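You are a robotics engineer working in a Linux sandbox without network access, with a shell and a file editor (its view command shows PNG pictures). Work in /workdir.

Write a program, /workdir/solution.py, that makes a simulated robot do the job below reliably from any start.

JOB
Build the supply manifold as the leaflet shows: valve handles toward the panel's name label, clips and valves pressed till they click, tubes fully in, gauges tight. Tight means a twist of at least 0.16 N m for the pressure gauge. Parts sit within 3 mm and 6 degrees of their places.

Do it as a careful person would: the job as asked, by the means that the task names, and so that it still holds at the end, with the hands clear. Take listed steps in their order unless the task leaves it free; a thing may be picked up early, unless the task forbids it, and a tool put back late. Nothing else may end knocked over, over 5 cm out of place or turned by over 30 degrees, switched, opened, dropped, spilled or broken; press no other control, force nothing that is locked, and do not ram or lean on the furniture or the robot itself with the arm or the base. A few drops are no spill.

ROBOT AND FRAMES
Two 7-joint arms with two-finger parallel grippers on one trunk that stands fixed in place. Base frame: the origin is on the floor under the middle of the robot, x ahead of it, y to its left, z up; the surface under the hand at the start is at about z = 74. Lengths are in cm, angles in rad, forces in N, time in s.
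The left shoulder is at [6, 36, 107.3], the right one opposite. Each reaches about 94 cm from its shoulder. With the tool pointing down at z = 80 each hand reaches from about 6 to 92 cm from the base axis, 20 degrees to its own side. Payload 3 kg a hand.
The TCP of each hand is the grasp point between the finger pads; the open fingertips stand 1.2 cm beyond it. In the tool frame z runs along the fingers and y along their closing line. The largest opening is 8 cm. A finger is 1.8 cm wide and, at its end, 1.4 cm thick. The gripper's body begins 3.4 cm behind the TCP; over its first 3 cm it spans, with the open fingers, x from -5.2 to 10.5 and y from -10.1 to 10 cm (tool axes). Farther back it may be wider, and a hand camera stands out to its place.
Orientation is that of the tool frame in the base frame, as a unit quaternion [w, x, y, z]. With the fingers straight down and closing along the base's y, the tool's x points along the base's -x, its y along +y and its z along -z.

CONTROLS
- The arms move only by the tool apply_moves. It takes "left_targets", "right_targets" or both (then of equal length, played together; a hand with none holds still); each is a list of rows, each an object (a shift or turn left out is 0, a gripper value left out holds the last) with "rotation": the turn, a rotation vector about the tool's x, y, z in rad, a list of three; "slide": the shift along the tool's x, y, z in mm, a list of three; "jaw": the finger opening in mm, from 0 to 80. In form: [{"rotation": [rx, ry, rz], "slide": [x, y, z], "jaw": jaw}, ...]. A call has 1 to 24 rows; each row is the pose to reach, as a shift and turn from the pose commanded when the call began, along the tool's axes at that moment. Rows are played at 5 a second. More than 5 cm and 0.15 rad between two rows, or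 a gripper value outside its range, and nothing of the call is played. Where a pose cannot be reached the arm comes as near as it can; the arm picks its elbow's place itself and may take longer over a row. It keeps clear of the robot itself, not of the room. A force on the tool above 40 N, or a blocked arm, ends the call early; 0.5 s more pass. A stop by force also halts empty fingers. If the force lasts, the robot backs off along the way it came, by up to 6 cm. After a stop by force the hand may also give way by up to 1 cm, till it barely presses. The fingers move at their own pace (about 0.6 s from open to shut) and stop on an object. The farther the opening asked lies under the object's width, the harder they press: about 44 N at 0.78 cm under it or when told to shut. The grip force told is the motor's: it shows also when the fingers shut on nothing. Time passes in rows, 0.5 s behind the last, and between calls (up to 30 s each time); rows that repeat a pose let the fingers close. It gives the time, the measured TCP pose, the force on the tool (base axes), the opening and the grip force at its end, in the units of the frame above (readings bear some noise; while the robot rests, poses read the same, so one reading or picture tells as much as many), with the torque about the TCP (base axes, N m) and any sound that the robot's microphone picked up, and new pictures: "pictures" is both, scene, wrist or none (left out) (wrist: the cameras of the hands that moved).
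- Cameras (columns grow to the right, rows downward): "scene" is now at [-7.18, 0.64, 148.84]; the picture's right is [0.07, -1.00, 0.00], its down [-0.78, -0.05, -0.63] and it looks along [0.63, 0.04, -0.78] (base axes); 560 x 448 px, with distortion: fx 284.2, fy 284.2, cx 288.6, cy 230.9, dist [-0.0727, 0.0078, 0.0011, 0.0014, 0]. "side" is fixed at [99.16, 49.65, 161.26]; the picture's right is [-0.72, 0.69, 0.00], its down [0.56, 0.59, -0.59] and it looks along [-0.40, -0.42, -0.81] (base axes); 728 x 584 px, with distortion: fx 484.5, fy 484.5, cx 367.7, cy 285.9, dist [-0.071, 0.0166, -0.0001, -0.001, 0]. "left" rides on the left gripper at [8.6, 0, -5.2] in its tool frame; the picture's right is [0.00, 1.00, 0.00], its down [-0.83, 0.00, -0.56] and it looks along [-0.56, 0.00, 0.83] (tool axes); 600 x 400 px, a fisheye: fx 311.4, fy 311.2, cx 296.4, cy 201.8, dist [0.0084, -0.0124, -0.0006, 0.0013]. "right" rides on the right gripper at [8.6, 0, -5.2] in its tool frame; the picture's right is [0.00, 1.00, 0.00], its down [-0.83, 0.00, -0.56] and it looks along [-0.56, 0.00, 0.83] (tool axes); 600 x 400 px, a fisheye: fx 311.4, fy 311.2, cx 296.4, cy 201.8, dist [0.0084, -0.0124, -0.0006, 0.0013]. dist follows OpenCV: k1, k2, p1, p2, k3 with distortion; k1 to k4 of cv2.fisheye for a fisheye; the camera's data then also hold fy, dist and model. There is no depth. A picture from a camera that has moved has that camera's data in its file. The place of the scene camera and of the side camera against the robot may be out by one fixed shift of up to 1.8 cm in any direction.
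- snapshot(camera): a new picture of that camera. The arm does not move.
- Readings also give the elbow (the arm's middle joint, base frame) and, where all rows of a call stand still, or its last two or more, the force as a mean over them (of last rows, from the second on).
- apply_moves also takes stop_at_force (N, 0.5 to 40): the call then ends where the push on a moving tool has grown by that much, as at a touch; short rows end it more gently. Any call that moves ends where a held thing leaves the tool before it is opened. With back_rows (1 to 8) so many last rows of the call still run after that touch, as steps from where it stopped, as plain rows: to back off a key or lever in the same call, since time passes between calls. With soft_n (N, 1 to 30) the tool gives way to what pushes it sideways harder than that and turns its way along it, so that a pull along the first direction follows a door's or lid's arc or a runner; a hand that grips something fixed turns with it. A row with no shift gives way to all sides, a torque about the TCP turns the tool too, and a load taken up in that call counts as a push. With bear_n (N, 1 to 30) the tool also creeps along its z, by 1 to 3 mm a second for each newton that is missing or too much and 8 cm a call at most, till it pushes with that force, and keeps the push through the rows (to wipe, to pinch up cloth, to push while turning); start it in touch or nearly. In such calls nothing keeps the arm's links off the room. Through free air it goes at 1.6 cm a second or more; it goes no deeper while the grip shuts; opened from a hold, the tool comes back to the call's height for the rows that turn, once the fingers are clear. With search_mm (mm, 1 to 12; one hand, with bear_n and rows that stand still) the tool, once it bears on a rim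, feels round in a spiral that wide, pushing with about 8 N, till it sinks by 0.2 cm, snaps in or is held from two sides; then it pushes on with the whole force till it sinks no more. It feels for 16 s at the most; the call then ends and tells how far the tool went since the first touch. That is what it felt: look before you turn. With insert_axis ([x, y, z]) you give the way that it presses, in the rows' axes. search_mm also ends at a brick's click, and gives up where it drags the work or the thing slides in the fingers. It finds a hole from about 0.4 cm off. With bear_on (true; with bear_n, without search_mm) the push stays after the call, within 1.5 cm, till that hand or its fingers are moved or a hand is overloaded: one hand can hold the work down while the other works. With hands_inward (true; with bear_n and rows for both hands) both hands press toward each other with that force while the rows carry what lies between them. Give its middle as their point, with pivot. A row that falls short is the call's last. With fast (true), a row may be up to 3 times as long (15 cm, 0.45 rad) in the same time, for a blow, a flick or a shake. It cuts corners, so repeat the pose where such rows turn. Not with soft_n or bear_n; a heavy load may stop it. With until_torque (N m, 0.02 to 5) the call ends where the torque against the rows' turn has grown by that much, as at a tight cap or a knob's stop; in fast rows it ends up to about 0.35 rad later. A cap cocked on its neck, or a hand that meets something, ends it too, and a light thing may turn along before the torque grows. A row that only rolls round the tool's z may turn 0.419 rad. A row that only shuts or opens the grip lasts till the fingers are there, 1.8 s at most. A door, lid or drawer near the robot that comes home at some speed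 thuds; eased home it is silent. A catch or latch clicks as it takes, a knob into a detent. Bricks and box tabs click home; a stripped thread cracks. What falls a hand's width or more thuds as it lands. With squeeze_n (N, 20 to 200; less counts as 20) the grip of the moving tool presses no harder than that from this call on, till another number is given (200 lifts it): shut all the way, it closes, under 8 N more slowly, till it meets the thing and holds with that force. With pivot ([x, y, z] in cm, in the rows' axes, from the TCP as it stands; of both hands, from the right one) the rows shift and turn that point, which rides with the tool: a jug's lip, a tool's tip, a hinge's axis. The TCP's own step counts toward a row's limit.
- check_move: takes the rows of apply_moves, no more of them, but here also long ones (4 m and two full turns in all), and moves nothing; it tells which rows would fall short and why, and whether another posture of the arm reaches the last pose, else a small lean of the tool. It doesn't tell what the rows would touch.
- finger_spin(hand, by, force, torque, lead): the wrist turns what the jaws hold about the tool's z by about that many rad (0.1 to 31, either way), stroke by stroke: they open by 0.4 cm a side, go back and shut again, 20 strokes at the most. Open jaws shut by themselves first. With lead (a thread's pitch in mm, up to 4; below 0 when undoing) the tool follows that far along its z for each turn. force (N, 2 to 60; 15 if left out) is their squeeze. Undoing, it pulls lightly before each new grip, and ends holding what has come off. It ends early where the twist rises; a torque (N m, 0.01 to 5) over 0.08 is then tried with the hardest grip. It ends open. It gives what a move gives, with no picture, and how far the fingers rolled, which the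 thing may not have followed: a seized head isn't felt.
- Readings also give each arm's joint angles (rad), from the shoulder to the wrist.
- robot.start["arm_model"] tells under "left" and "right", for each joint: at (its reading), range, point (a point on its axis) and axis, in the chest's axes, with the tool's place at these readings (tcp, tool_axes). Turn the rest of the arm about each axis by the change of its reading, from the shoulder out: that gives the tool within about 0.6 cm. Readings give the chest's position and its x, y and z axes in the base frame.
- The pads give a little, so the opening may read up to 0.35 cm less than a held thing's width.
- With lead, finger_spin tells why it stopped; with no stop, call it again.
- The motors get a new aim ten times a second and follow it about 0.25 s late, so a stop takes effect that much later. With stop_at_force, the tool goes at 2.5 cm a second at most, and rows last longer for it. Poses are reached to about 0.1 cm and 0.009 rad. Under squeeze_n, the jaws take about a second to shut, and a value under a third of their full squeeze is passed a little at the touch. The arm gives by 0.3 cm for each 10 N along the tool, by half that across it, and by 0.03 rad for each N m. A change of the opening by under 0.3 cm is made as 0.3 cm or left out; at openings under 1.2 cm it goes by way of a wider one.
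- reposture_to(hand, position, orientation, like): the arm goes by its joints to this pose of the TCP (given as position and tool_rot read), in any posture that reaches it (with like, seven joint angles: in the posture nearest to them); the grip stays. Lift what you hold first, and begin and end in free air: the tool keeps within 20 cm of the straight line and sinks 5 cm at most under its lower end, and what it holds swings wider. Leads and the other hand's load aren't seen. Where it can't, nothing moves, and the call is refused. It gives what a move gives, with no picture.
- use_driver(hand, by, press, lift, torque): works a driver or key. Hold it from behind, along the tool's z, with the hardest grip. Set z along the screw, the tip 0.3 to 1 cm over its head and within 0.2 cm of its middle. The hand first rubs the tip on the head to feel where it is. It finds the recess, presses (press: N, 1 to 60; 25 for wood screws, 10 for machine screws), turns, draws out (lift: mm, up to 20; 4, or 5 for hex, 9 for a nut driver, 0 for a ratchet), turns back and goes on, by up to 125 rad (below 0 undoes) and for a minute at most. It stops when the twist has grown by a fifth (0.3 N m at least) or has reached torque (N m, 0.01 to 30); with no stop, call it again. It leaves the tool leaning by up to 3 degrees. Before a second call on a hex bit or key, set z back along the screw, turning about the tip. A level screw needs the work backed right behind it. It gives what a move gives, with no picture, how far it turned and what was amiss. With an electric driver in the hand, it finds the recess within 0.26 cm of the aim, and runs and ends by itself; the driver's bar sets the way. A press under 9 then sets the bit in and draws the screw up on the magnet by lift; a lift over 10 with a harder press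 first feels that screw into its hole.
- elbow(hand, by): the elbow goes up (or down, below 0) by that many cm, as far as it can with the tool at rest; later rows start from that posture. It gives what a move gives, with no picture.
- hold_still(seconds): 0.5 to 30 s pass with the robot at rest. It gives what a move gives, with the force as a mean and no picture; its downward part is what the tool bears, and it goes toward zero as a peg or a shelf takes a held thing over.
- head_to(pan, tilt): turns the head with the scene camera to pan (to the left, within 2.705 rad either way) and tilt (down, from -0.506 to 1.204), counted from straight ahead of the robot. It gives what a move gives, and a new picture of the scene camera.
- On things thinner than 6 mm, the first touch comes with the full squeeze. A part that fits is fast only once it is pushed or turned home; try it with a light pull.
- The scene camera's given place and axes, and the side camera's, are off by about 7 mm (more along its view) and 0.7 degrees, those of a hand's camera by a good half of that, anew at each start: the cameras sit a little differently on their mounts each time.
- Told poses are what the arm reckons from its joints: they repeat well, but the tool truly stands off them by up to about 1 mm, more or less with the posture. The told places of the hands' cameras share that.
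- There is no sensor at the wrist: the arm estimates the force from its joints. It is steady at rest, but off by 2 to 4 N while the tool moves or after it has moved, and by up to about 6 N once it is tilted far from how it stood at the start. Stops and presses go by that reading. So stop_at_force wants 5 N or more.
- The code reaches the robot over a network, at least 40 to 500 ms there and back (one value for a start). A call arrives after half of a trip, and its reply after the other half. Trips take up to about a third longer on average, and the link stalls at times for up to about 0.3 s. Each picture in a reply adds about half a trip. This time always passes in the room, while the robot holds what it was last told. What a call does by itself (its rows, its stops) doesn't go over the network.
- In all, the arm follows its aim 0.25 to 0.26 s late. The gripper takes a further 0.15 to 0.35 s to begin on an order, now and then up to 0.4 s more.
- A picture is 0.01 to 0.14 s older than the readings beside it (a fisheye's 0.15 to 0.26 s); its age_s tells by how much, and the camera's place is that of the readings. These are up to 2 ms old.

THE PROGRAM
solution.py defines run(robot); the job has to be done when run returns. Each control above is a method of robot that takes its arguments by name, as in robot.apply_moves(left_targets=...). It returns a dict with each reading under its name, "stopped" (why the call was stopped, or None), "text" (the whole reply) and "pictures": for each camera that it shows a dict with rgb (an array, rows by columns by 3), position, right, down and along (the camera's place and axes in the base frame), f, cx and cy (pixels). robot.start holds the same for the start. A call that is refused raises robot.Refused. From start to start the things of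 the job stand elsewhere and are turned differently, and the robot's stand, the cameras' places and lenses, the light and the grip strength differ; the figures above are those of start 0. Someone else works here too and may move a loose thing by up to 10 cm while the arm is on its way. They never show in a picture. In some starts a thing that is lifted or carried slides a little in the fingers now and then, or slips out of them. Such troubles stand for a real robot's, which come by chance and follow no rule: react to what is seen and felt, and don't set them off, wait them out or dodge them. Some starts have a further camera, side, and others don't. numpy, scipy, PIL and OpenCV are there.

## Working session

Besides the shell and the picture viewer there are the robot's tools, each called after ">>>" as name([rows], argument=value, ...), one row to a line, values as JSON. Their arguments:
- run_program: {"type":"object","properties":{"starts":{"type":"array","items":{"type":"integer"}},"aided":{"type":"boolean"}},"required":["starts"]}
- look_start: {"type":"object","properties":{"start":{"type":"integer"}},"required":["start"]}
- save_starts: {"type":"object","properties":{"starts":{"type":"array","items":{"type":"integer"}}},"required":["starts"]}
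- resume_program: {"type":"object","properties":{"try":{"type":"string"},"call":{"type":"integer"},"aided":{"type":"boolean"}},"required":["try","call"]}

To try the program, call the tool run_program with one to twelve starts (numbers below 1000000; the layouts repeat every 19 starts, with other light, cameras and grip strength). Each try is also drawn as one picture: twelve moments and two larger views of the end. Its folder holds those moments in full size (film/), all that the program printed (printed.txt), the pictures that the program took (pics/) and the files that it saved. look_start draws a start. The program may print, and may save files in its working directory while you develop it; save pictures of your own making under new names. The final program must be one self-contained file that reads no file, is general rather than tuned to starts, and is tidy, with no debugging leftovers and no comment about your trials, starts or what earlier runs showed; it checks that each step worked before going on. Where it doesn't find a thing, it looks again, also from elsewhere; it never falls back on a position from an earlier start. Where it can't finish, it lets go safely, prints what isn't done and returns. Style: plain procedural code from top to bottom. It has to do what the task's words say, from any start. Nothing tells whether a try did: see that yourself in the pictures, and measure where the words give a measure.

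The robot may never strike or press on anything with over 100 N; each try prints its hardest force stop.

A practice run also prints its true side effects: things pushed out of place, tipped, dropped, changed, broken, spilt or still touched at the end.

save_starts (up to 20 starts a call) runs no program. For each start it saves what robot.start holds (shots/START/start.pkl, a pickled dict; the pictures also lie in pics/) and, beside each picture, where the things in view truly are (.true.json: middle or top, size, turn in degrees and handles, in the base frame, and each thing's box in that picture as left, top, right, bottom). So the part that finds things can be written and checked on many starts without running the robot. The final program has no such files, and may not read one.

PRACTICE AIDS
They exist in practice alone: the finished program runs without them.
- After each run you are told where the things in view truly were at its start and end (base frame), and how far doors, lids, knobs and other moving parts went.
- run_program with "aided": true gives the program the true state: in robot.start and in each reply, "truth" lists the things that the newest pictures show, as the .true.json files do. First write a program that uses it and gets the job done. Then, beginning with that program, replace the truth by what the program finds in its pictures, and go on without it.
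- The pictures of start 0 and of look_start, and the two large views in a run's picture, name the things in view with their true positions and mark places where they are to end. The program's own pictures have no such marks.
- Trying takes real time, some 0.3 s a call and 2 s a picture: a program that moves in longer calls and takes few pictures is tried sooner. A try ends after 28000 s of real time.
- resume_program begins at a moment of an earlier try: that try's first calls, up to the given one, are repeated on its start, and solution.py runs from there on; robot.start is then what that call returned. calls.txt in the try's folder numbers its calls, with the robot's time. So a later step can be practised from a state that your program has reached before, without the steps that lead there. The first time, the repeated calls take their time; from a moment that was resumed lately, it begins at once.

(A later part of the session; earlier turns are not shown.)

>>> run_program(starts=[380,381,382,383,384,385,386,387,388,389,390,391], aided=true)

```text
start 380: the program ran to its end; ended at 1633 s after 837 calls; force stops 0; side effects: none; picture: runs/019_start380/film.png
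truly, at the start (base frame, cm): manifold panel middle [55.8, -1.1, 77.4], turned 20.0 degrees; red ended header middle [67.4, 47.7, 75.5], turned -2.0 degrees; red tube middle [46.5, 27.0, 78.6], turned -90.0 degrees; red tube middle [53.5, 27.0, 78.6], turned -90.0 degrees; red tube middle [60.5, 27.0, 78.6], turned -90.0 degrees; blue ended header middle [57.0, -41.8, 77.5], turned 0.0 degrees; blue tube middle [46.5, -29.0, 78.6], turned -90.0 degrees; blue tube middle [53.5, -29.0, 78.6], turned -90.0 degrees; blue tube middle [60.5, -29.0, 78.6], turned -90.0 degrees; red handled valve middle [46.9, 42.5, 76.1], turned -149.0 degrees; red handled valve middle [73.0, 35.6, 75.4], turned 150.0 degrees; red handled valve middle [65.4, 31.5, 76.2], turned 22.0 degrees; pressure gauge middle [48.7, 21.0, 77.0], turned -16.0 degrees; bracket clip middle [73.4, 23.9, 75.1], turned 155.0 degrees; bracket clip middle [64.7, 23.7, 75.5], turned -170.0 degrees; blue handled valve middle [40.3, -20.0, 75.2], turned 150.0 degrees
truly, at the end (base frame, cm): manifold panel middle [55.8, -1.1, 77.4], turned 20.0 degrees; red ended header middle [54.0, 3.5, 79.4], turned 20.0 degrees; red tube middle [46.1, 0.7, 88.0], turned 153.0 degrees; red tube middle [51.2, 2.5, 88.0], turned -64.0 degrees; red tube middle [56.3, 4.3, 88.0], turned -130.0 degrees; blue ended header middle [57.1, -4.7, 79.4], turned 20.0 degrees; blue tube middle [49.1, -7.6, 88.0], turned -73.0 degrees; blue tube middle [54.2, -5.7, 88.0], turned 116.0 degrees; blue tube middle [59.3, -3.9, 88.0], turned -92.0 degrees; red handled valve middle [51.4, 1.9, 83.3], turned 20.0 degrees; red handled valve middle [46.3, 0.1, 83.2], turned 20.0 degrees; red handled valve middle [56.5, 3.7, 83.2], turned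 20.0 degrees; pressure gauge middle [64.6, -1.9, 82.3], turned -31.0 degrees; bracket clip middle [68.6, -0.6, 80.4], turned -161.0 degrees; bracket clip middle [65.6, 7.7, 80.4], turned -160.0 degrees; blue handled valve middle [49.3, -8.1, 83.3], turned 20.0 degrees
Setback: no clear way for the left hand
Setback: the left hand did not get to its aim (stopped in row 9 (left hand): the force on the tool changed by as much as was asked; the commanded pose now lies on the row's line, as far along as the tool got)
The manifold is built.
clock 1633.3 cpu 125 MB 685

start 381: the program ran to its end; ended at 730 s after 328 calls; force stops 0; side effects: none; picture: runs/019_start381/film.png
truly, at the start (base frame, cm): manifold panel middle [56.9, -2.8, 77.4], turned 5.0 degrees; red ended header middle [55.2, 42.8, 77.5], turned 148.0 degrees; red tube middle [46.3, 29.8, 78.6], turned -103.0 degrees; red tube middle [53.1, 28.2, 78.6], turned -103.0 degrees; red tube middle [59.9, 26.6, 78.6], turned -103.0 degrees; blue ended header middle [54.1, -42.9, 77.5], turned -8.0 degrees; blue tube middle [45.4, -28.7, 78.6], turned -98.0 degrees; blue tube middle [52.4, -29.7, 78.6], turned -98.0 degrees; blue tube middle [59.3, -30.7, 78.6], turned -98.0 degrees; red handled valve middle [42.2, 36.5, 75.4], turned -116.0 degrees; red handled valve middle [43.9, 21.9, 75.8], turned -87.0 degrees; red handled valve middle [57.2, 20.6, 76.1], turned 1.0 degrees; pressure gauge middle [63.0, 30.7, 77.0], turned 76.0 degrees; bracket clip middle [72.3, 30.4, 75.5], turned -147.0 degrees; bracket clip middle [64.3, 19.5, 75.5], turned -27.0 degrees; blue handled valve middle [49.6, -23.1, 76.1], turned -19.0 degrees
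truly, at the end (base frame, cm): manifold panel middle [56.4, -1.3, 77.4], turned -1.0 degrees; red ended header middle [56.5, 3.7, 79.5], turned -1.0 degrees; red tube middle [46.3, 29.8, 78.6], turned -103.0 degrees; red tube middle [53.1, 28.2, 78.6], turned -103.0 degrees; red tube middle [59.9, 26.6, 78.6], turned -103.0 degrees; blue ended header middle [58.4, -8.0, 80.5], turned 11.0 degrees; blue tube middle [48.6, -15.4, 75.7], turned -6.0 degrees; blue tube middle [55.1, -16.8, 75.7], turned -178.0 degrees; blue tube middle [61.9, -22.0, 78.6], turned -92.0 degrees; red handled valve middle [42.2, 36.5, 75.4], turned -68.0 degrees; red handled valve middle [43.9, 21.9, 75.8], turned -87.0 degrees; red handled valve middle [57.2, 20.6, 76.1], turned 1.0 degrees; pressure gauge middle [63.0, 30.7, 77.0], turned 76.0 degrees; bracket clip middle [72.3, 30.4, 75.5], turned -147.0 degrees; bracket clip middle [64.3, 19.5, 75.5], turned -27.0 degrees; blue handled valve middle [51.6, -16.0, 76.1], turned -13.0 degrees
Setback: the header did not go in
A view is left out: no clear way for the right hand
A view is left out: no clear way for the left hand
A view is left out: no clear way for the left hand
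A view is left out: no clear way for the left hand
A view is left out: no clear way for the left hand
Setback: the right hand did not get to its aim (stopped in row 14 (right hand): the held thing left the tool; the commanded pose is now the measured one)
Setback: found no header that can be taken
Setback: found no header that can be taken
Setback: found no header that can be taken
Setback: found no header that can be taken
Setback: found no header that can be taken
Setback: found no header that can be taken
Setback: found no header that can be taken
Setback: found no header that can be taken
Setback: found no header that can be taken
Setback: found no header that can be taken
Setback: found no header that can be taken
Setback: found no header that can be taken
Setback: found no header that can be taken
Not mounted: blue header, clip, clip, clip, clip, gauge, gauge, red valve, red valve, red valve, red tube, red tube, red tube, blue valve, blue valve, blue valve, blue tube, blue tube, blue tube
clock 729.7 cpu 138 MB 693

start 382: the program ran to its end; ended at 1651 s after 760 calls; force stops 0; side effects: none; picture: runs/019_start382/film.png
truly, at the start (base frame, cm): manifold panel middle [56.7, -6.7, 77.4], turned -87.0 degrees; red ended header middle [55.9, 40.4, 77.0], turned 176.0 degrees; red tube middle [41.0, 21.6, 78.6], turned -89.0 degrees; red tube middle [48.0, 21.7, 78.6], turned -89.0 degrees; red tube middle [55.0, 21.8, 78.6], turned -89.0 degrees; blue ended header middle [52.2, -46.4, 77.5], turned 1.0 degrees; blue tube middle [41.4, -33.8, 78.6], turned -89.0 degrees; blue tube middle [48.4, -33.7, 78.6], turned -89.0 degrees; blue tube middle [55.4, -33.6, 78.6], turned -89.0 degrees; red handled valve middle [36.1,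 26.4, 75.8], turned -165.0 degrees; red handled valve middle [58.6, 20.0, 76.1], turned 88.0 degrees; red handled valve middle [55.1, 30.6, 76.1], turned -159.0 degrees; pressure gauge middle [66.0, 19.7, 77.0], turned 115.0 degrees; bracket clip middle [41.0, 14.3, 75.5], turned -120.0 degrees; bracket clip middle [60.2, 14.4, 75.5], turned 85.0 degrees; blue handled valve middle [40.7, -23.0, 75.2], turned 99.0 degrees
truly, at the end (base frame, cm): manifold panel middle [56.6, -6.7, 77.4], turned -87.0 degrees; red ended header middle [61.6, -6.5, 79.4], turned -87.0 degrees; red tube middle [61.4, -3.6, 88.0], turned -56.0 degrees; red tube middle [61.1, 1.9, 88.0], turned -66.0 degrees; red tube middle [61.7, -8.9, 88.0], turned 105.0 degrees; blue ended header middle [52.8, -6.8, 79.4], turned -87.0 degrees; blue tube middle [52.2, 1.5, 88.0], turned 25.0 degrees; blue tube middle [52.6, -3.9, 88.0], turned 11.0 degrees; blue tube middle [52.9, -9.3, 88.0], turned -94.0 degrees; red handled valve middle [61.1, -9.0, 83.2], turned -86.0 degrees; red handled valve middle [60.5, 1.9, 83.3], turned -90.0 degrees; red handled valve middle [60.8, -3.6, 83.2], turned -87.0 degrees; pressure gauge middle [53.2, -14.8, 82.3], turned -27.0 degrees; bracket clip middle [62.3, -18.6, 80.4], turned -87.0 degrees; bracket clip middle [61.0, 5.7, 80.4], turned 93.0 degrees; blue handled valve middle [51.7, 1.5, 83.3], turned -86.0 degrees
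A view is left out: no clear way for the right hand
A view is left out: no clear way for the left hand
Setback: the right hand did not get to its aim (stopped in row 5 (right hand): the held thing left the tool; the commanded pose is now the measured one)
A view is left out: no clear way for the left hand
The manifold is built.
clock 1650.8 cpu 122 MB 685

start 383: the program ran to its end; ended at 1854 s after 888 calls; force stops 1, the hardest at 40 N; side effects: none; picture: runs/019_start383/film.png
truly, at the start (base frame, cm): manifold panel middle [58.2, 2.9, 77.4], turned -90.0 degrees; red ended header middle [59.7, 47.2, 77.5], turned 8.0 degrees; red tube middle [46.3, 34.7, 78.6], turned -94.0 degrees; red tube middle [53.2, 34.2, 78.6], turned -94.0 degrees; red tube middle [60.2, 33.7, 78.6], turned -94.0 degrees; blue ended header middle [57.0, -36.8, 77.5], turned 0.0 degrees; blue tube middle [46.5, -24.0, 78.6], turned -90.0 degrees; blue tube middle [53.5, -24.0, 78.6], turned -90.0 degrees; blue tube middle [60.5, -24.0, 78.6], turned -90.0 degrees; red handled valve middle [40.7, 34.7, 75.4], turned 15.0 degrees; red handled valve middle [53.0, 40.2, 77.8], turned -94.0 degrees; red handled valve middle [60.0, 39.7, 77.8], turned -94.0 degrees; pressure gauge middle [71.7, 38.0, 77.0], turned 85.0 degrees; bracket clip middle [46.5, 26.0, 75.3], turned 144.0 degrees; bracket clip middle [68.5, 30.1, 75.5], turned 120.0 degrees; blue handled valve middle [42.4, -30.8, 76.1], turned -72.0 degrees
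truly, at the end (base frame, cm): manifold panel middle [58.0, 2.9, 77.4], turned -90.0 degrees; red ended header middle [63.0, 2.8, 79.4], turned -90.0 degrees; red tube middle [63.0, 11.2, 88.0], turned -74.0 degrees; red tube middle [62.9, 0.4, 88.0], turned 135.0 degrees; red tube middle [63.0, 5.9, 88.0], turned -120.0 degrees; blue ended header middle [54.2, 2.8, 79.4], turned -90.0 degrees; blue tube middle [54.2, 5.8, 88.0], turned -10.0 degrees; blue tube middle [54.3, 11.2, 88.0], turned 78.0 degrees; blue tube middle [54.1, 0.4, 88.0], turned -69.0 degrees; red handled valve middle [62.4, 11.2, 83.3], turned -90.0 degrees; red handled valve middle [62.4, 5.8, 83.2], turned -91.0 degrees; red handled valve middle [62.3, 0.4, 83.2], turned -92.0 degrees; pressure gauge middle [54.2, -5.2, 82.3], turned 85.0 degrees; bracket clip middle [54.2, -9.3, 80.4], turned 90.0 degrees; bracket clip middle [63.1, 15.0, 80.4], turned 90.0 degrees; blue handled valve middle [53.6, 11.2, 83.3], turned -90.0 degrees
Setback: the left hand did not get to its aim (stopped in row 7 (left hand): the held thing left the tool; the commanded pose is now the measured one)
Setback: the right hand did not get to its aim (stopped in row 6 (right hand): the held thing left the tool; the commanded pose is now the measured one)
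A view is left out: no clear way for the right hand
The manifold is built.
clock 1853.9 cpu 131 MB 674

start 384: the program ran to its end; ended at 1989 s after 895 calls; force stops 0; side effects: none; picture: runs/019_start384/film.png
truly, at the start (base frame, cm): manifold panel middle [67.9, 7.0, 77.4], turned 173.0 degrees; red ended header middle [68.4, 44.5, 77.5], turned -2.0 degrees; red tube middle [57.4, 32.1, 78.6], turned -92.0 degrees; red tube middle [64.4, 31.8, 78.6], turned -92.0 degrees; red tube middle [71.4, 31.6, 78.6], turned -92.0 degrees; blue ended header middle [66.4, -35.9, 77.5], turned 0.0 degrees; blue tube middle [55.8, -23.2, 78.6], turned -90.0 degrees; blue tube middle [62.8, -23.1, 78.6], turned -90.0 degrees; blue tube middle [69.8, -23.1, 78.6], turned -90.0 degrees; red handled valve middle [65.1, 49.7, 75.6], turned 26.0 degrees; red handled valve middle [81.1, 25.7, 76.1], turned 117.0 degrees; red handled valve middle [67.6, 38.8, 76.1], turned 7.0 degrees; pressure gauge middle [76.5, 33.9, 77.0], turned -125.0 degrees; bracket clip middle [59.4, 23.4, 75.4], turned 28.0 degrees; bracket clip middle [52.0, 36.0, 75.3], turned -82.0 degrees; blue handled valve middle [66.0, -14.2, 76.0], turned 77.0 degrees
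truly, at the end (base frame, cm): manifold panel middle [67.9, 7.0, 77.4], turned 173.0 degrees; red ended header middle [67.2, 2.1, 79.4], turned 173.0 degrees; red tube middle [75.6, 1.2, 88.0], turned 53.0 degrees; red tube middle [70.2, 1.8, 88.0], turned -126.0 degrees; red tube middle [64.8, 2.4, 88.0], turned 58.0 degrees; blue ended header middle [68.3, 10.8, 79.4], turned 173.0 degrees; blue tube middle [71.2, 10.5, 88.0], turned -112.0 degrees; blue tube middle [76.6, 9.9, 88.0], turned -74.0 degrees; blue tube middle [65.9, 11.1, 88.0], turned 59.0 degrees; red handled valve middle [70.3, 2.4, 83.2], turned 174.0 degrees; red handled valve middle [75.6, 1.8, 83.2], turned 174.0 degrees; red handled valve middle [64.9, 3.0, 83.2], turned 174.0 degrees; pressure gauge middle [59.3, 3.0, 82.3], turned 31.0 degrees; bracket clip middle [55.2, 3.4, 80.4], turned -7.0 degrees; bracket clip middle [56.2, 12.2, 80.4], turned 173.0 degrees; blue handled valve middle [76.7, 10.5, 83.3], turned 175.0 degrees
Setback: a gauge is no longer where it was
Setback: the right hand did not get to its aim (stopped in row 8 (right hand): the held thing left the tool; the commanded pose is now the measured one)
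Setback: the left hand did not get to its aim (stopped in row 7 (left hand): the held thing left the tool; the commanded pose is now the measured one)
Setback: the left hand did not get to its aim (stopped in row 7 (left hand): the held thing left the tool; the commanded pose is now the measured one)
The manifold is built.
clock 1988.8 cpu 124 MB 645

start 385: the program ran to its end; ended at 1634 s after 797 calls; force stops 1, the hardest at 40 N; side effects: none; picture: runs/019_start385/film.png
truly, at the start (base frame, cm): manifold panel middle [67.8, 7.9, 77.4], turned -99.0 degrees; red ended header middle [64.0, 49.1, 77.5], turned 2.0 degrees; red tube middle [54.0, 35.9, 78.6], turned -88.0 degrees; red tube middle [61.0, 36.1, 78.6], turned -88.0 degrees; red tube middle [68.0, 36.4, 78.6], turned -88.0 degrees; blue ended header middle [56.5, -41.4, 77.5], turned -23.0 degrees; blue tube middle [50.7, -25.4, 78.6], turned -85.0 degrees; blue tube middle [57.7, -24.8, 78.6], turned -85.0 degrees; blue tube middle [64.6, -24.2, 78.6], turned -85.0 degrees; red handled valve middle [48.0, 42.7, 75.7], turned 172.0 degrees; red handled valve middle [72.6, 34.6, 76.1], turned -84.0 degrees; red handled valve middle [77.6, 32.8, 76.1], turned 152.0 degrees; pressure gauge middle [72.5, 42.9, 77.0], turned 104.0 degrees; bracket clip middle [66.4, 29.7, 75.5], turned 103.0 degrees; bracket clip middle [48.6, 33.1, 75.3], turned 129.0 degrees; blue handled valve middle [44.7, -30.9, 75.6], turned 132.0 degrees
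truly, at the end (base frame, cm): manifold panel middle [67.8, 8.0, 77.4], turned -99.0 degrees; red ended header middle [72.7, 7.3, 79.4], turned -99.0 degrees; red tube middle [74.0, 15.6, 88.0], turned -144.0 degrees; red tube middle [73.2, 10.2, 88.0], turned -146.0 degrees; red tube middle [72.4, 4.9, 88.0], turned 166.0 degrees; blue ended header middle [64.0, 8.5, 79.4], turned -99.0 degrees; blue tube middle [64.4, 11.5, 88.0], turned -13.0 degrees; blue tube middle [65.3, 16.8, 88.0], turned -15.0 degrees; blue tube middle [63.6, 6.1, 88.0], turned -87.0 degrees; red handled valve middle [71.7, 5.0, 83.2], turned -100.0 degrees; red handled valve middle [73.4, 15.7, 83.2], turned -99.0 degrees; red handled valve middle [72.6, 10.3, 83.2], turned -99.0 degrees; pressure gauge middle [71.5, -0.6, 82.3], turned 35.0 degrees; bracket clip middle [74.6, 19.2, 80.4], turned 82.0 degrees; bracket clip middle [62.1, -3.5, 80.4], turned -99.0 degrees; blue handled valve middle [63.8, 11.6, 83.3], turned -98.0 degrees
Setback: the valve is not gripped in a way that suits its place
Setback: the valve is not gripped in a way that suits its place
Setback: the valve is not gripped in a way that suits its place
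The manifold is built.
clock 1633.5 cpu 101 MB 666

start 386: the program did not end by itself; ended at 116 s after 70 calls; force stops 0; side effects: none; picture: runs/019_start386/film.png
truly, at the start (base frame, cm): manifold panel middle [51.9, 9.8, 77.4], turned 166.0 degrees; red ended header middle [51.6, 51.4, 77.5], turned -2.0 degrees; red tube middle [40.6, 39.1, 78.6], turned -92.0 degrees; red tube middle [47.6, 38.8, 78.6], turned -92.0 degrees; red tube middle [54.6, 38.5, 78.6], turned -92.0 degrees; blue ended header middle [51.8, -32.3, 77.5], turned 1.0 degrees; blue tube middle [41.1, -19.6, 78.6], turned -89.0 degrees; blue tube middle [48.1, -19.5, 78.6], turned -89.0 degrees; blue tube middle [55.1, -19.4, 78.6], turned -89.0 degrees; red handled valve middle [33.9, 45.0, 75.2], turned -173.0 degrees; red handled valve middle [33.9, 38.8, 75.5], turned 156.0 degrees; red handled valve middle [51.8, 44.4, 76.1], turned 30.0 degrees; pressure gauge middle [63.8, 45.2, 77.0], turned 33.0 degrees; bracket clip middle [43.9, 33.7, 75.5], turned -92.0 degrees; bracket clip middle [56.2, 33.2, 75.5], turned 148.0 degrees; blue handled valve middle [59.3, -25.1, 76.1], turned -76.0 degrees
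truly, at the end (base frame, cm): manifold panel middle [51.9, 9.8, 77.4], turned 166.0 degrees; red ended header middle [51.6, 51.4, 77.5], turned -2.0 degrees; red tube middle [40.6, 39.1, 78.6], turned -92.0 degrees; red tube middle [47.6, 38.8, 78.6], turned -92.0 degrees; red tube middle [54.6, 38.5, 78.6], turned -92.0 degrees; blue ended header middle [51.8, -32.3, 77.5], turned 1.0 degrees; blue tube middle [41.1, -19.6, 78.6], turned -89.0 degrees; blue tube middle [48.1, -19.5, 78.6], turned -89.0 degrees; blue tube middle [55.1, -19.4, 78.6], turned -89.0 degrees; red handled valve middle [33.9, 45.0, 75.2], turned -173.0 degrees; red handled valve middle [33.9, 38.8, 75.5], turned 156.0 degrees; red handled valve middle [51.8, 44.4, 76.1], turned 30.0 degrees; pressure gauge middle [63.8, 45.2, 77.0], turned 33.0 degrees; bracket clip middle [43.9, 33.7, 75.5], turned -92.0 degrees; bracket clip middle [56.2, 33.2, 75.5], turned 148.0 degrees; blue handled valve middle [59.3, -25.1, 76.1], turned -76.0 degrees

start 387: the program ran to its end; ended at 1973 s after 914 calls; force stops 0; side effects: none; picture: runs/019_start387/film.png
truly, at the start (base frame, cm): manifold panel middle [72.0, -12.7, 77.4], turned -88.0 degrees; red ended header middle [67.8, 33.6, 77.5], turned -171.0 degrees; red tube middle [55.7, 17.4, 78.6], turned -82.0 degrees; red tube middle [62.7, 18.4, 78.6], turned -82.0 degrees; red tube middle [69.6, 19.4, 78.6], turned -82.0 degrees; blue ended header middle [62.0, -52.4, 77.5], turned -171.0 degrees; blue tube middle [56.7, -41.1, 78.6], turned -86.0 degrees; blue tube middle [63.6, -40.5, 78.6], turned -86.0 degrees; blue tube middle [70.6, -40.0, 78.6], turned -86.0 degrees; red handled valve middle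 [51.2, 9.4, 75.4], turned 2.0 degrees; red handled valve middle [58.1, 11.8, 76.1], turned 148.0 degrees; red handled valve middle [49.9, 20.8, 75.4], turned 8.0 degrees; pressure gauge middle [89.7, 15.2, 76.1], turned -8.0 degrees; bracket clip middle [64.5, 12.7, 75.5], turned -18.0 degrees; bracket clip middle [76.2, 18.9, 75.5], turned 87.0 degrees; blue handled valve middle [53.4, -35.9, 76.1], turned -150.0 degrees
truly, at the end (base frame, cm): manifold panel middle [71.9, -12.6, 77.4], turned -87.0 degrees; red ended header middle [76.9, -12.5, 79.4], turned -87.0 degrees; red tube middle [77.0, -14.9, 88.0], turned 58.0 degrees; red tube middle [76.8, -9.5, 88.0], turned -171.0 degrees; red tube middle [76.5, -4.1, 88.0], turned -55.0 degrees; blue ended header middle [68.0, -12.9, 79.4], turned -87.0 degrees; blue tube middle [67.6, -4.5, 88.0], turned -105.0 degrees; blue tube middle [67.9, -9.9, 88.0], turned -36.0 degrees; blue tube middle [68.1, -15.3, 88.0], turned -124.0 degrees; red handled valve middle [76.1, -9.5, 83.3], turned -91.0 degrees; red handled valve middle [76.4, -14.9, 83.2], turned -87.0 degrees; red handled valve middle [75.9, -4.1, 83.2], turned -87.0 degrees; pressure gauge middle [68.4, -20.9, 82.3], turned 41.0 degrees; bracket clip middle [68.6, -25.0, 80.4], turned 93.0 degrees; bracket clip middle [67.5, -0.6, 80.4], turned -88.0 degrees; blue handled valve middle [67.0, -4.6, 83.3], turned -86.0 degrees
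A view is left out: no clear way for the left hand
A view is left out: no clear way for the left hand
A view is left out: no clear way for the left hand
A view is left out: no clear way for the left hand
A view is left out: no clear way for the left hand
A view is left out: no clear way for the left hand
Setback: the gauge did not go in
Setback: the right hand did not get to its aim (stopped in row 4 (right hand): the force on the tool changed by as much as was asked; the commanded pose now lies on the row's line, as far along as the tool got)
A view is left out: no clear way for the left hand
A view is left out: no clear way for the left hand
A view is left out: no clear way for the left hand
A view is left out: no clear way for the left hand
A view is left out: no clear way for the left hand
A view is left out: no clear way for the left hand
The manifold is built.
clock 1972.5 cpu 143 MB 663

start 388: the program did not end by itself; ended at 106 s after 74 calls; force stops 0; side effects: none; picture: runs/019_start388/film.png
truly, at the start (base frame, cm): manifold panel middle [57.3, -7.1, 77.4], turned 1.0 degrees; red ended header middle [52.8, 28.6, 77.5], turned -9.0 degrees; red tube middle [45.5, 17.3, 78.6], turned -97.0 degrees; red tube middle [52.5, 16.5, 78.6], turned -97.0 degrees; red tube middle [59.4, 15.6, 78.6], turned -97.0 degrees; blue ended header middle [57.0, -51.8, 77.5], turned 0.0 degrees; blue tube middle [46.5, -39.0, 78.6], turned -90.0 degrees; blue tube middle [53.5, -39.0, 78.6], turned -90.0 degrees; blue tube middle [60.5, -39.0, 78.6], turned -90.0 degrees; red handled valve middle [41.7, 12.0, 76.1], turned 163.0 degrees; red handled valve middle [52.5, 22.5, 77.8], turned -97.0 degrees; red handled valve middle [59.5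, 21.7, 77.8], turned -97.0 degrees; pressure gauge middle [65.5, 21.5, 77.0], turned -102.0 degrees; bracket clip middle [52.5, 6.5, 74.9], turned 86.0 degrees; bracket clip middle [65.7, 11.3, 75.5], turned 27.0 degrees; blue handled valve middle [40.9, -40.6, 75.4], turned -3.0 degrees
truly, at the end (base frame, cm): manifold panel middle [57.3, -7.1, 77.4], turned 1.0 degrees; red ended header middle [52.8, 28.6, 77.5], turned -9.0 degrees; red tube middle [45.5, 17.3, 78.6], turned -97.0 degrees; red tube middle [52.5, 16.5, 78.6], turned -97.0 degrees; red tube middle [59.4, 15.6, 78.6], turned -97.0 degrees; blue ended header middle [57.0, -51.8, 77.5], turned 0.0 degrees; blue tube middle [46.5, -39.0, 78.6], turned -90.0 degrees; blue tube middle [53.5, -39.0, 78.6], turned -90.0 degrees; blue tube middle [60.5, -39.0, 78.6], turned -90.0 degrees; red handled valve middle [41.7, 12.0, 76.1], turned 163.0 degrees; red handled valve middle [52.5, 22.5, 77.8], turned -97.0 degrees; red handled valve middle [59.5, 21.7, 77.8], turned -97.0 degrees; pressure gauge middle [65.5, 21.5, 77.0], turned -102.0 degrees; bracket clip middle [52.5, 6.5, 74.9], turned 86.0 degrees; bracket clip middle [65.7, 11.3, 75.5], turned 27.0 degrees; blue handled valve middle [40.9, -40.6, 75.4], turned -3.0 degrees

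start 389: the program did not end by itself; ended at 110 s after 69 calls; force stops 0; side effects: none; picture: runs/019_start389/film.png
truly, at the start (base frame, cm): manifold panel middle [68.5, -12.5, 77.4], turned -89.0 degrees; red ended header middle [69.1, 29.2, 77.5], turned -1.0 degrees; red tube middle [58.3, 16.7, 78.6], turned -91.0 degrees; red tube middle [65.3, 16.5, 78.6], turned -91.0 degrees; red tube middle [72.3, 16.3, 78.6], turned -91.0 degrees; blue ended header middle [67.0, -51.8, 77.5], turned 0.0 degrees; blue tube middle [56.5, -39.0, 78.6], turned -90.0 degrees; blue tube middle [63.5, -39.0, 78.6], turned -90.0 degrees; blue tube middle [70.5, -39.0, 78.6], turned -90.0 degrees; red handled valve middle [51.5, 16.2, 75.2], turned 173.0 degrees; red handled valve middle [64.8, 22.5, 77.8], turned -91.0 degrees; red handled valve middle [75.4, 22.6, 76.2], turned 161.0 degrees; pressure gauge middle [81.3, 15.6, 77.0], turned 155.0 degrees; bracket clip middle [64.9, 9.4, 75.5], turned 162.0 degrees; bracket clip middle [75.0, 7.3, 75.0], turned 88.0 degrees; blue handled valve middle [50.2, -45.9, 75.6], turned -124.0 degrees
truly, at the end (base frame, cm): manifold panel middle [68.5, -12.5, 77.4], turned -89.0 degrees; red ended header middle [69.1, 29.2, 77.5], turned -1.0 degrees; red tube middle [58.3, 16.7, 78.6], turned -91.0 degrees; red tube middle [65.3, 16.5, 78.6], turned -91.0 degrees; red tube middle [72.3, 16.3, 78.6], turned -91.0 degrees; blue ended header middle [67.0, -51.8, 77.5], turned 0.0 degrees; blue tube middle [56.5, -39.0, 78.6], turned -90.0 degrees; blue tube middle [63.5, -39.0, 78.6], turned -90.0 degrees; blue tube middle [70.5, -39.0, 78.6], turned -90.0 degrees; red handled valve middle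 [51.5, 16.2, 75.2], turned 173.0 degrees; red handled valve middle [64.8, 22.5, 77.8], turned -91.0 degrees; red handled valve middle [75.4, 22.6, 76.2], turned 161.0 degrees; pressure gauge middle [81.3, 15.6, 77.0], turned 155.0 degrees; bracket clip middle [64.9, 9.4, 75.5], turned 162.0 degrees; bracket clip middle [75.0, 7.3, 75.0], turned 88.0 degrees; blue handled valve middle [50.2, -45.9, 75.6], turned -124.0 degrees

start 390: the program did not end by itself; ended at 112 s after 69 calls; force stops 0; side effects: none; picture: runs/019_start390/film.png
truly, at the start (base frame, cm): manifold panel middle [56.4, 1.7, 77.4], turned 173.0 degrees; red ended header middle [56.0, 40.0, 77.5], turned 2.0 degrees; red tube middle [45.9, 26.9, 78.6], turned -88.0 degrees; red tube middle [52.9, 27.1, 78.6], turned -88.0 degrees; red tube middle [59.9, 27.3, 78.6], turned -88.0 degrees; blue ended header middle [57.0, -41.8, 77.5], turned 0.0 degrees; blue tube middle [46.5, -29.0, 78.6], turned -90.0 degrees; blue tube middle [53.5, -29.0, 78.6], turned -90.0 degrees; blue tube middle [60.5, -29.0, 78.6], turned -90.0 degrees; red handled valve middle [64.2, 18.5, 75.8], turned -101.0 degrees; red handled valve middle [61.9, 33.3, 76.3], turned 122.0 degrees; red handled valve middle [62.7, 45.9, 75.2], turned 82.0 degrees; pressure gauge middle [67.1, 26.6, 77.0], turned 83.0 degrees; bracket clip middle [53.0, 18.2, 75.3], turned 126.0 degrees; bracket clip middle [73.4, 30.8, 74.6], turned 9.0 degrees; blue handled valve middle [60.7, -24.6, 76.1], turned -57.0 degrees
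truly, at the end (base frame, cm): manifold panel middle [56.4, 1.7, 77.4], turned 173.0 degrees; red ended header middle [56.0, 40.0, 77.5], turned 2.0 degrees; red tube middle [45.9, 26.9, 78.6], turned -88.0 degrees; red tube middle [52.9, 27.1, 78.6], turned -88.0 degrees; red tube middle [59.9, 27.3, 78.6], turned -88.0 degrees; blue ended header middle [57.0, -41.8, 77.5], turned 0.0 degrees; blue tube middle [46.5, -29.0, 78.6], turned -90.0 degrees; blue tube middle [53.5, -29.0, 78.6], turned -90.0 degrees; blue tube middle [60.5, -29.0, 78.6], turned -90.0 degrees; red handled valve middle [64.2, 18.5, 75.8], turned -101.0 degrees; red handled valve middle [61.9, 33.3, 76.3], turned 122.0 degrees; red handled valve middle [62.7, 45.9, 75.2], turned 82.0 degrees; pressure gauge middle [67.1, 26.6, 77.0], turned 83.0 degrees; bracket clip middle [53.0, 18.2, 75.3], turned 126.0 degrees; bracket clip middle [73.4, 30.8, 74.6], turned 9.0 degrees; blue handled valve middle [60.7, -24.6, 76.1], turned -57.0 degrees

start 391: the program ran to its end; ended at 1608 s after 822 calls; force stops 0; side effects: none; picture: runs/019_start391/film.png
truly, at the start (base frame, cm): manifold panel middle [56.9, 1.1, 77.4], turned -14.0 degrees; red ended header middle [60.2, 43.5, 77.5], turned 5.0 degrees; red tube middle [46.5, 26.6, 78.6], turned -86.0 degrees; red tube middle [53.5, 27.1, 78.6], turned -86.0 degrees; red tube middle [60.5, 27.6, 78.6], turned -86.0 degrees; blue ended header middle [57.4, -42.6, 77.5], turned 3.0 degrees; blue tube middle [46.3, -30.3, 78.6], turned -87.0 degrees; blue tube middle [53.3, -30.0, 78.6], turned -87.0 degrees; blue tube middle [60.3, -29.6, 78.6], turned -87.0 degrees; red handled valve middle [55.0, 34.9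, 76.3], turned 167.0 degrees; red handled valve middle [49.8, 17.9, 75.8], turned -69.0 degrees; red handled valve middle [69.7, 25.7, 76.1], turned -132.0 degrees; pressure gauge middle [71.1, 34.5, 77.0], turned 26.0 degrees; bracket clip middle [42.9, 21.7, 75.5], turned 126.0 degrees; bracket clip middle [62.0, 35.9, 75.5], turned 23.0 degrees; blue handled valve middle [40.9, -36.6, 75.4], turned -16.0 degrees
truly, at the end (base frame, cm): manifold panel middle [56.9, 1.1, 77.4], turned -14.0 degrees; red ended header middle [58.1, 6.0, 79.4], turned -14.0 degrees; red tube middle [49.9, 8.0, 88.0], turned -96.0 degrees; red tube middle [55.1, 6.7, 88.0], turned 11.0 degrees; red tube middle [60.3, 5.4, 88.0], turned 163.0 degrees; blue ended header middle [56.0, -2.6, 79.4], turned -14.0 degrees; blue tube middle [47.8, -0.6, 88.0], turned -96.0 degrees; blue tube middle [53.1, -1.9, 88.0], turned 35.0 degrees; blue tube middle [58.3, -3.2, 88.0], turned -53.0 degrees; red handled valve middle [49.8, 7.4, 83.3], turned -13.0 degrees; red handled valve middle [55.0, 6.1, 83.3], turned -15.0 degrees; red handled valve middle [60.2, 4.7, 83.3], turned -14.0 degrees; pressure gauge middle [65.8, 4.0, 82.3], turned -24.0 degrees; bracket clip middle [67.9, -5.5, 80.4], turned -14.0 degrees; bracket clip middle [46.3, 8.9, 80.4], turned 166.0 degrees; blue handled valve middle [47.7, -1.2, 83.3], turned -14.0 degrees
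Setback: the right hand did not get to its aim (stopped in row 8 (right hand): the held thing left the tool; the commanded pose is now the measured one)
The manifold is built.
clock 1608.3 cpu 118 MB 731
```

```bash
cd /workdir; for s in 386 388 389 390; do echo == $s; ls runs/019_start$s | head -20 | tr '\n' ' '; echo; cat runs/019_start$s/printed.txt | tail -5; tail -2 runs/019_start$s/calls.txt | cut -c1-250; tail -2 runs/019_start$s/log.txt | cut -c1-250; done
```

```text
== 386
calls.txt film film.png log.txt pics printed.txt solution.py views.pkl 
69 112.7 s snapshot
70 116.2 s apply_moves
  #69 look right pic 70
  #70 116.2 apply r 9r [ 160.5 -255.2  -76. ] 0.45 j-1  -> p=[37.04, -36.01, 110.02] F=[-0.4, -0.3, 0.2] M=[0.22, -0.1, -0.1] o=7.99 g=0.1 q=[0.12, -0.79, -0.1, 2.69, -0.08, 1.25, 0.07] ap=47 | 
== 388
calls.txt film film.png log.txt pics printed.txt solution.py views.pkl 
73 104.6 s apply_moves
74 105.9 s reposture_to
  #73 104.6 apply r 7r [197.4 -30.6 -57.7] 0.45 j-1  -> p=[36.9, -36.01, 109.99] F=[0.6, -0.6, 0.4] M=[-0.04, -0.05, -0.03] o=8.0 g=0.0 q=[-0.22, -0.81, 0.18, 2.7, 0.14, 1.25, -0.14] ap=45 | 
  #74 105.9 repos r  {'position': [36.9, -36.01, 109.99], 'orientation': [0.0, -0.0, 1.0, 0.0], 'like': [-0.0, -0.8, 0.0, 2.7, 0.0, 1.24, -0.01]} -> p=[36.87, -35.95, 110.02] F=[-0.3, 1.2, 0.1] M=[0.03, -0.17, -0.05] o=8.0 g=0.0 q=[-0.0, -0.8, 0.0, 2
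== 389
calls.txt film film.png log.txt pics printed.txt solution.py views.pkl 
68 107.1 s snapshot
69 109.8 s apply_moves
  #68 look right pic 69
  #69 109.8 apply r 9r [295.9 -31.   -9.8] 0.45 j-1  -> p=[36.93, -36.06, 109.9] F=[0.3, -0.7, -1.0] M=[0.15, -0.01, 0.02] o=7.99 g=0.0 q=[-0.07, -0.8, 0.05, 2.7, 0.04, 1.24, -0.04] ap=46 | 
== 390
calls.txt film film.png log.txt pics printed.txt solution.py views.pkl 
68 109.1 s snapshot
69 111.5 s apply_moves
  #68 look right pic 69
  #69 111.5 apply r 7r [ 178.9 -144.8  -66. ] 0.45 j-1  -> p=[36.91, -35.96, 109.98] F=[-1.8, -0.5, 1.2] M=[0.09, -0.18, -0.09] o=8.0 g=0.1 q=[-0.04, -0.8, 0.04, 2.7, 0.03, 1.24, -0.02] ap=45 | 
```

```bash
cd /workdir; grep -v '^  #' runs/019_start381/log.txt | sed -n '24,75p' | cut -c1-330
```

```text
   clip None [64.34 19.39 75.46] r[  0.   -0.  -27.5] 0.94
   clip None [72.43 30.32 75.47] r[ 0.3 -0.5 33.2] 0.91
 mounts ['[ 0.15  0.14 -0.46] r[0.1 0.  0.1]', '[-0.01 -0.21 -0.21] r[-0.2 -0.2  0.4]', '[0. 0. 0.] r[0. 0. 0.]']
== checkpoint 71
plan_step: 0.3s cost 1.3 header at [55.38 42.78 76.32] r[ -0.3  -0.1 147.7] left w2.90 grasp [-0.3  0.   0.8] r[180.   0.   0.] lean 0 way None mounting True goal [56.5   2.11 78.42] r[-0.1 -0.   5.1]
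astray: h0.65/200 t0.89/41 t0.90/31 t0.92/38 g0.85/26 v0.82/34 v0.48/38 v0.68/79 c0.80/10 c0.89/25 | [0.07 0.   0.02] r[ 0.3 -0.2 -0. ]
astray: h0.62/185 t0.93/20 t0.78/3 t0.94/37 g0.90/12 v0.81/30 v0.24/4 v0.59/81 c0.78/4 c0.71/6 | [-0.1  -0.03  0.02] r[-0.3  0.3 -0. ]
fit_held: header sup 0.72 moved in tool [-0.17  0.02  0.05] r[-0.2 -0.   0.1] now [55.44 42.74 80.33] r[ -0.4  -0.6 147.4] T[err [-0.28 -0.02  0.02] dyaw -1 tilt 1/0 z 81.5]
pick: DONE
fit_panel: sup 0.83/173 moved [ 0.03 -0.16 -0.12] r[ 0.1  0.1 -0.2]
fit_held: header sup 0.69 moved in tool [ 0.19  0.06 -0.03] r[-0.2 -0.   0.2] now [56.59  2.   85.33] r[-0.2  0.2  4.9] T[err [-0.11  0.08  0.02] dyaw -0 tilt 0/0 z 86.5]
fit_panel: sup 0.82/162 moved [-0.01  0.   -0.  ] r[ 0.  -0.  -0.1]
fit_held: header sup 0.69 moved in tool [-0.01  0.01  0.05] r[ 0.1  0.1 -0. ] now [56.55  2.03 82.72] r[-0.1  0.2  4.9] T[err [-0.05  0.06  0.03] dyaw -0 tilt 0/0 z 83.9]
fit_panel: sup 0.82/162 moved [ 0.03 -0.03 -0.  ] r[0. 0. 0.]
fit_held: header sup 0.71 moved in tool [ 0.    0.01 -0.01] r[-0. -0. -0.] now [56.56  1.92 82.73] r[-0.1  0.2  5. ] T[err [-0.04  0.08  0.02] dyaw -0 tilt 0/0 z 83.9]
line_up: DONE
fit_held: header sup 0.73 moved in tool [-0.03  0.02  0.01] r[0.2 1.7 0.1] now [56.67  2.01 79.84] r[ 0.1 -6.9  4.4] T[err [-0.09  0.09  0.12] dyaw -1 tilt 7/7 z 81.1]
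!! push_in: the header did not go in
!! mount: the header did not go in
!! advance: the header did not go in
== checkpoint 93
fit_panel: sup 0.83/173 moved [-0.01  0.02  0.  ] r[-0.  -0.   0.1]
fit_held: header sup 0.73 moved in tool [-0.01 -0.04 -0.01] r[-0.2 -0.  -0.2] now [56.5   1.93 85.25] r[-0.2 -0.1  5.1] T[err [-0.12  0.16  0.1 ] dyaw 0 tilt 0/0 z 86.5]
!! travel: no clear way for the right hand
side_views: 2
fit_panel: sup 0.93/901 moved [-0.05  0.14  0.03] r[-0.1 -0.   0.1]
fit_held: header sup 0.78 moved in tool [ 0.11 -0.07 -0.01] r[-0.3  0.  -0.1] now [56.6   1.98 85.27] r[-0.5 -0.1  5.1] T[err [-0.01  0.11  0.08] dyaw 0 tilt 0/0 z 86.5]
fit_panel: sup 0.82/165 moved [ 0.04 -0.17 -0.03] r[ 0.1  0.  -0.2]
fit_held: header sup 0.73 moved in tool [-0.1   0.1   0.04] r[ 0.3 -0.   0.1] now [56.49  2.03 82.68] r[ 0.4 -0.1  5.1] T[err [-0.12  0.07  0.07] dyaw 0 tilt 0/1 z 83.9]
fit_panel: sup 0.82/166 moved [-0.    0.01 -0.01] r[-0. -0. -0.]
fit_held: header sup 0.70 moved in tool [ 0.01 -0.01 -0.01] r[0.2 0.1 0.1] now [56.49  1.94 82.7 ] r[-0.  -0.   4.6] T[err [-0.12  0.15  0.05] dyaw -0 tilt 0/0 z 83.9]
fit_panel: sup 0.82/168 moved [ 0.01 -0.01  0.01] r[0. 0. 0.]
fit_held: header sup 0.73 moved in tool [-0.    0.01 -0.01] r[-0.1 -0.  -0. ] now [56.59  1.94 82.72] r[-0.1 -0.   4.6] T[err [-0.12  0.15  0.13] dyaw -0 tilt 0/0 z 84.0]
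line_up: DONE
fit_held: header sup 0.69 moved in tool [-0.07 -0.02  0.06] r[-0.1  0.2 -0.1] now [56.54  2.08 78.24] r[-0.4  0.1  4.6] T[err [-0.17  0.1   0.12] dyaw -0 tilt 0/0 z 79.5]
fit_panel: sup 0.84/257 moved [0.13 0.11 0.03] r[-0.  -0.1 -0.3]
sits_on_seat: True sup 0.65/189 off [ 0.05 -0.02 -0.06] r[ 0.3 -0.1  0. ] T[err [ 0.07 -0.17 -0.07] dyaw -0 tilt 0/0 z 79.5] panel T[err [ 0.12 -0.14  0.01] dyaw -0 tilt 0/0 z 77.4]
mount: DONE header off seat [0. 0. 0.] r[0. 0. 0.] in panel [-0.    5.    4.28] r[0. 0. 0.] t=233.6
== checkpoint 113
plan_step: 0.1s cost 4.9 header at [ 54.07 -42.93  76.41] r[-0.2  0.1 -8. ] right w2.90 grasp [5.74 0.   1.26] r[  -0. -165.   -0.] lean 15 way None mounting True goal [57.41 -6.72 78.34] r[-0.  -0.   4.5]
astray: h0.59/162 t0.81/38 t0.91/42 g0.95/46 v0.80/70 v0.81/71 v0.70/58 c0.97/30 | [-0.01  0.05  0.02] r[ 0. -0. -0.]
astray: h0.81/138 t0.48/22 t0.79/42 g0.85/61 v0.89/63 v0.86/126 c0.96/23 | [0.01 0.03 0.01] r[0.1 0.3 0.1]
fit_held: header sup 0.76 moved in tool [ 0.01  0.02 -0.01] r[ 0.3 -1.1  0.1] now [ 54.13 -42.83  80.3 ] r[-0.7 -1.  -8. ] T[err [ 0.   -0.01 -0.05] dyaw 0 tilt 1/1 z 81.4]
pick: DONE
fit_panel: sup 0.78/109 moved [-0.13  0.27  0.01] r[-0.   0.  -0.4]
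fit_held: header sup 0.67 moved in tool [0.09 0.02 0.22] r[  0.6 -20.6 -11.7] now [58.35 -7.63 83.1 ] r[  3.6 -20.7  16. ] DOUBT T[err [ 0.05  0.05 -0.06] dyaw 0 tilt 21/20 z 84.1]
!! travel: no clear way for the left hand
!! travel: no clear way for the left hand
!! travel: no clear way for the left hand
!! travel: no clear way for the left hand
side_views: 1
fit_panel: sup 0.74/346 moved [ 0.07 -0.04 -0.01] r[-0.  0.  0.]
```

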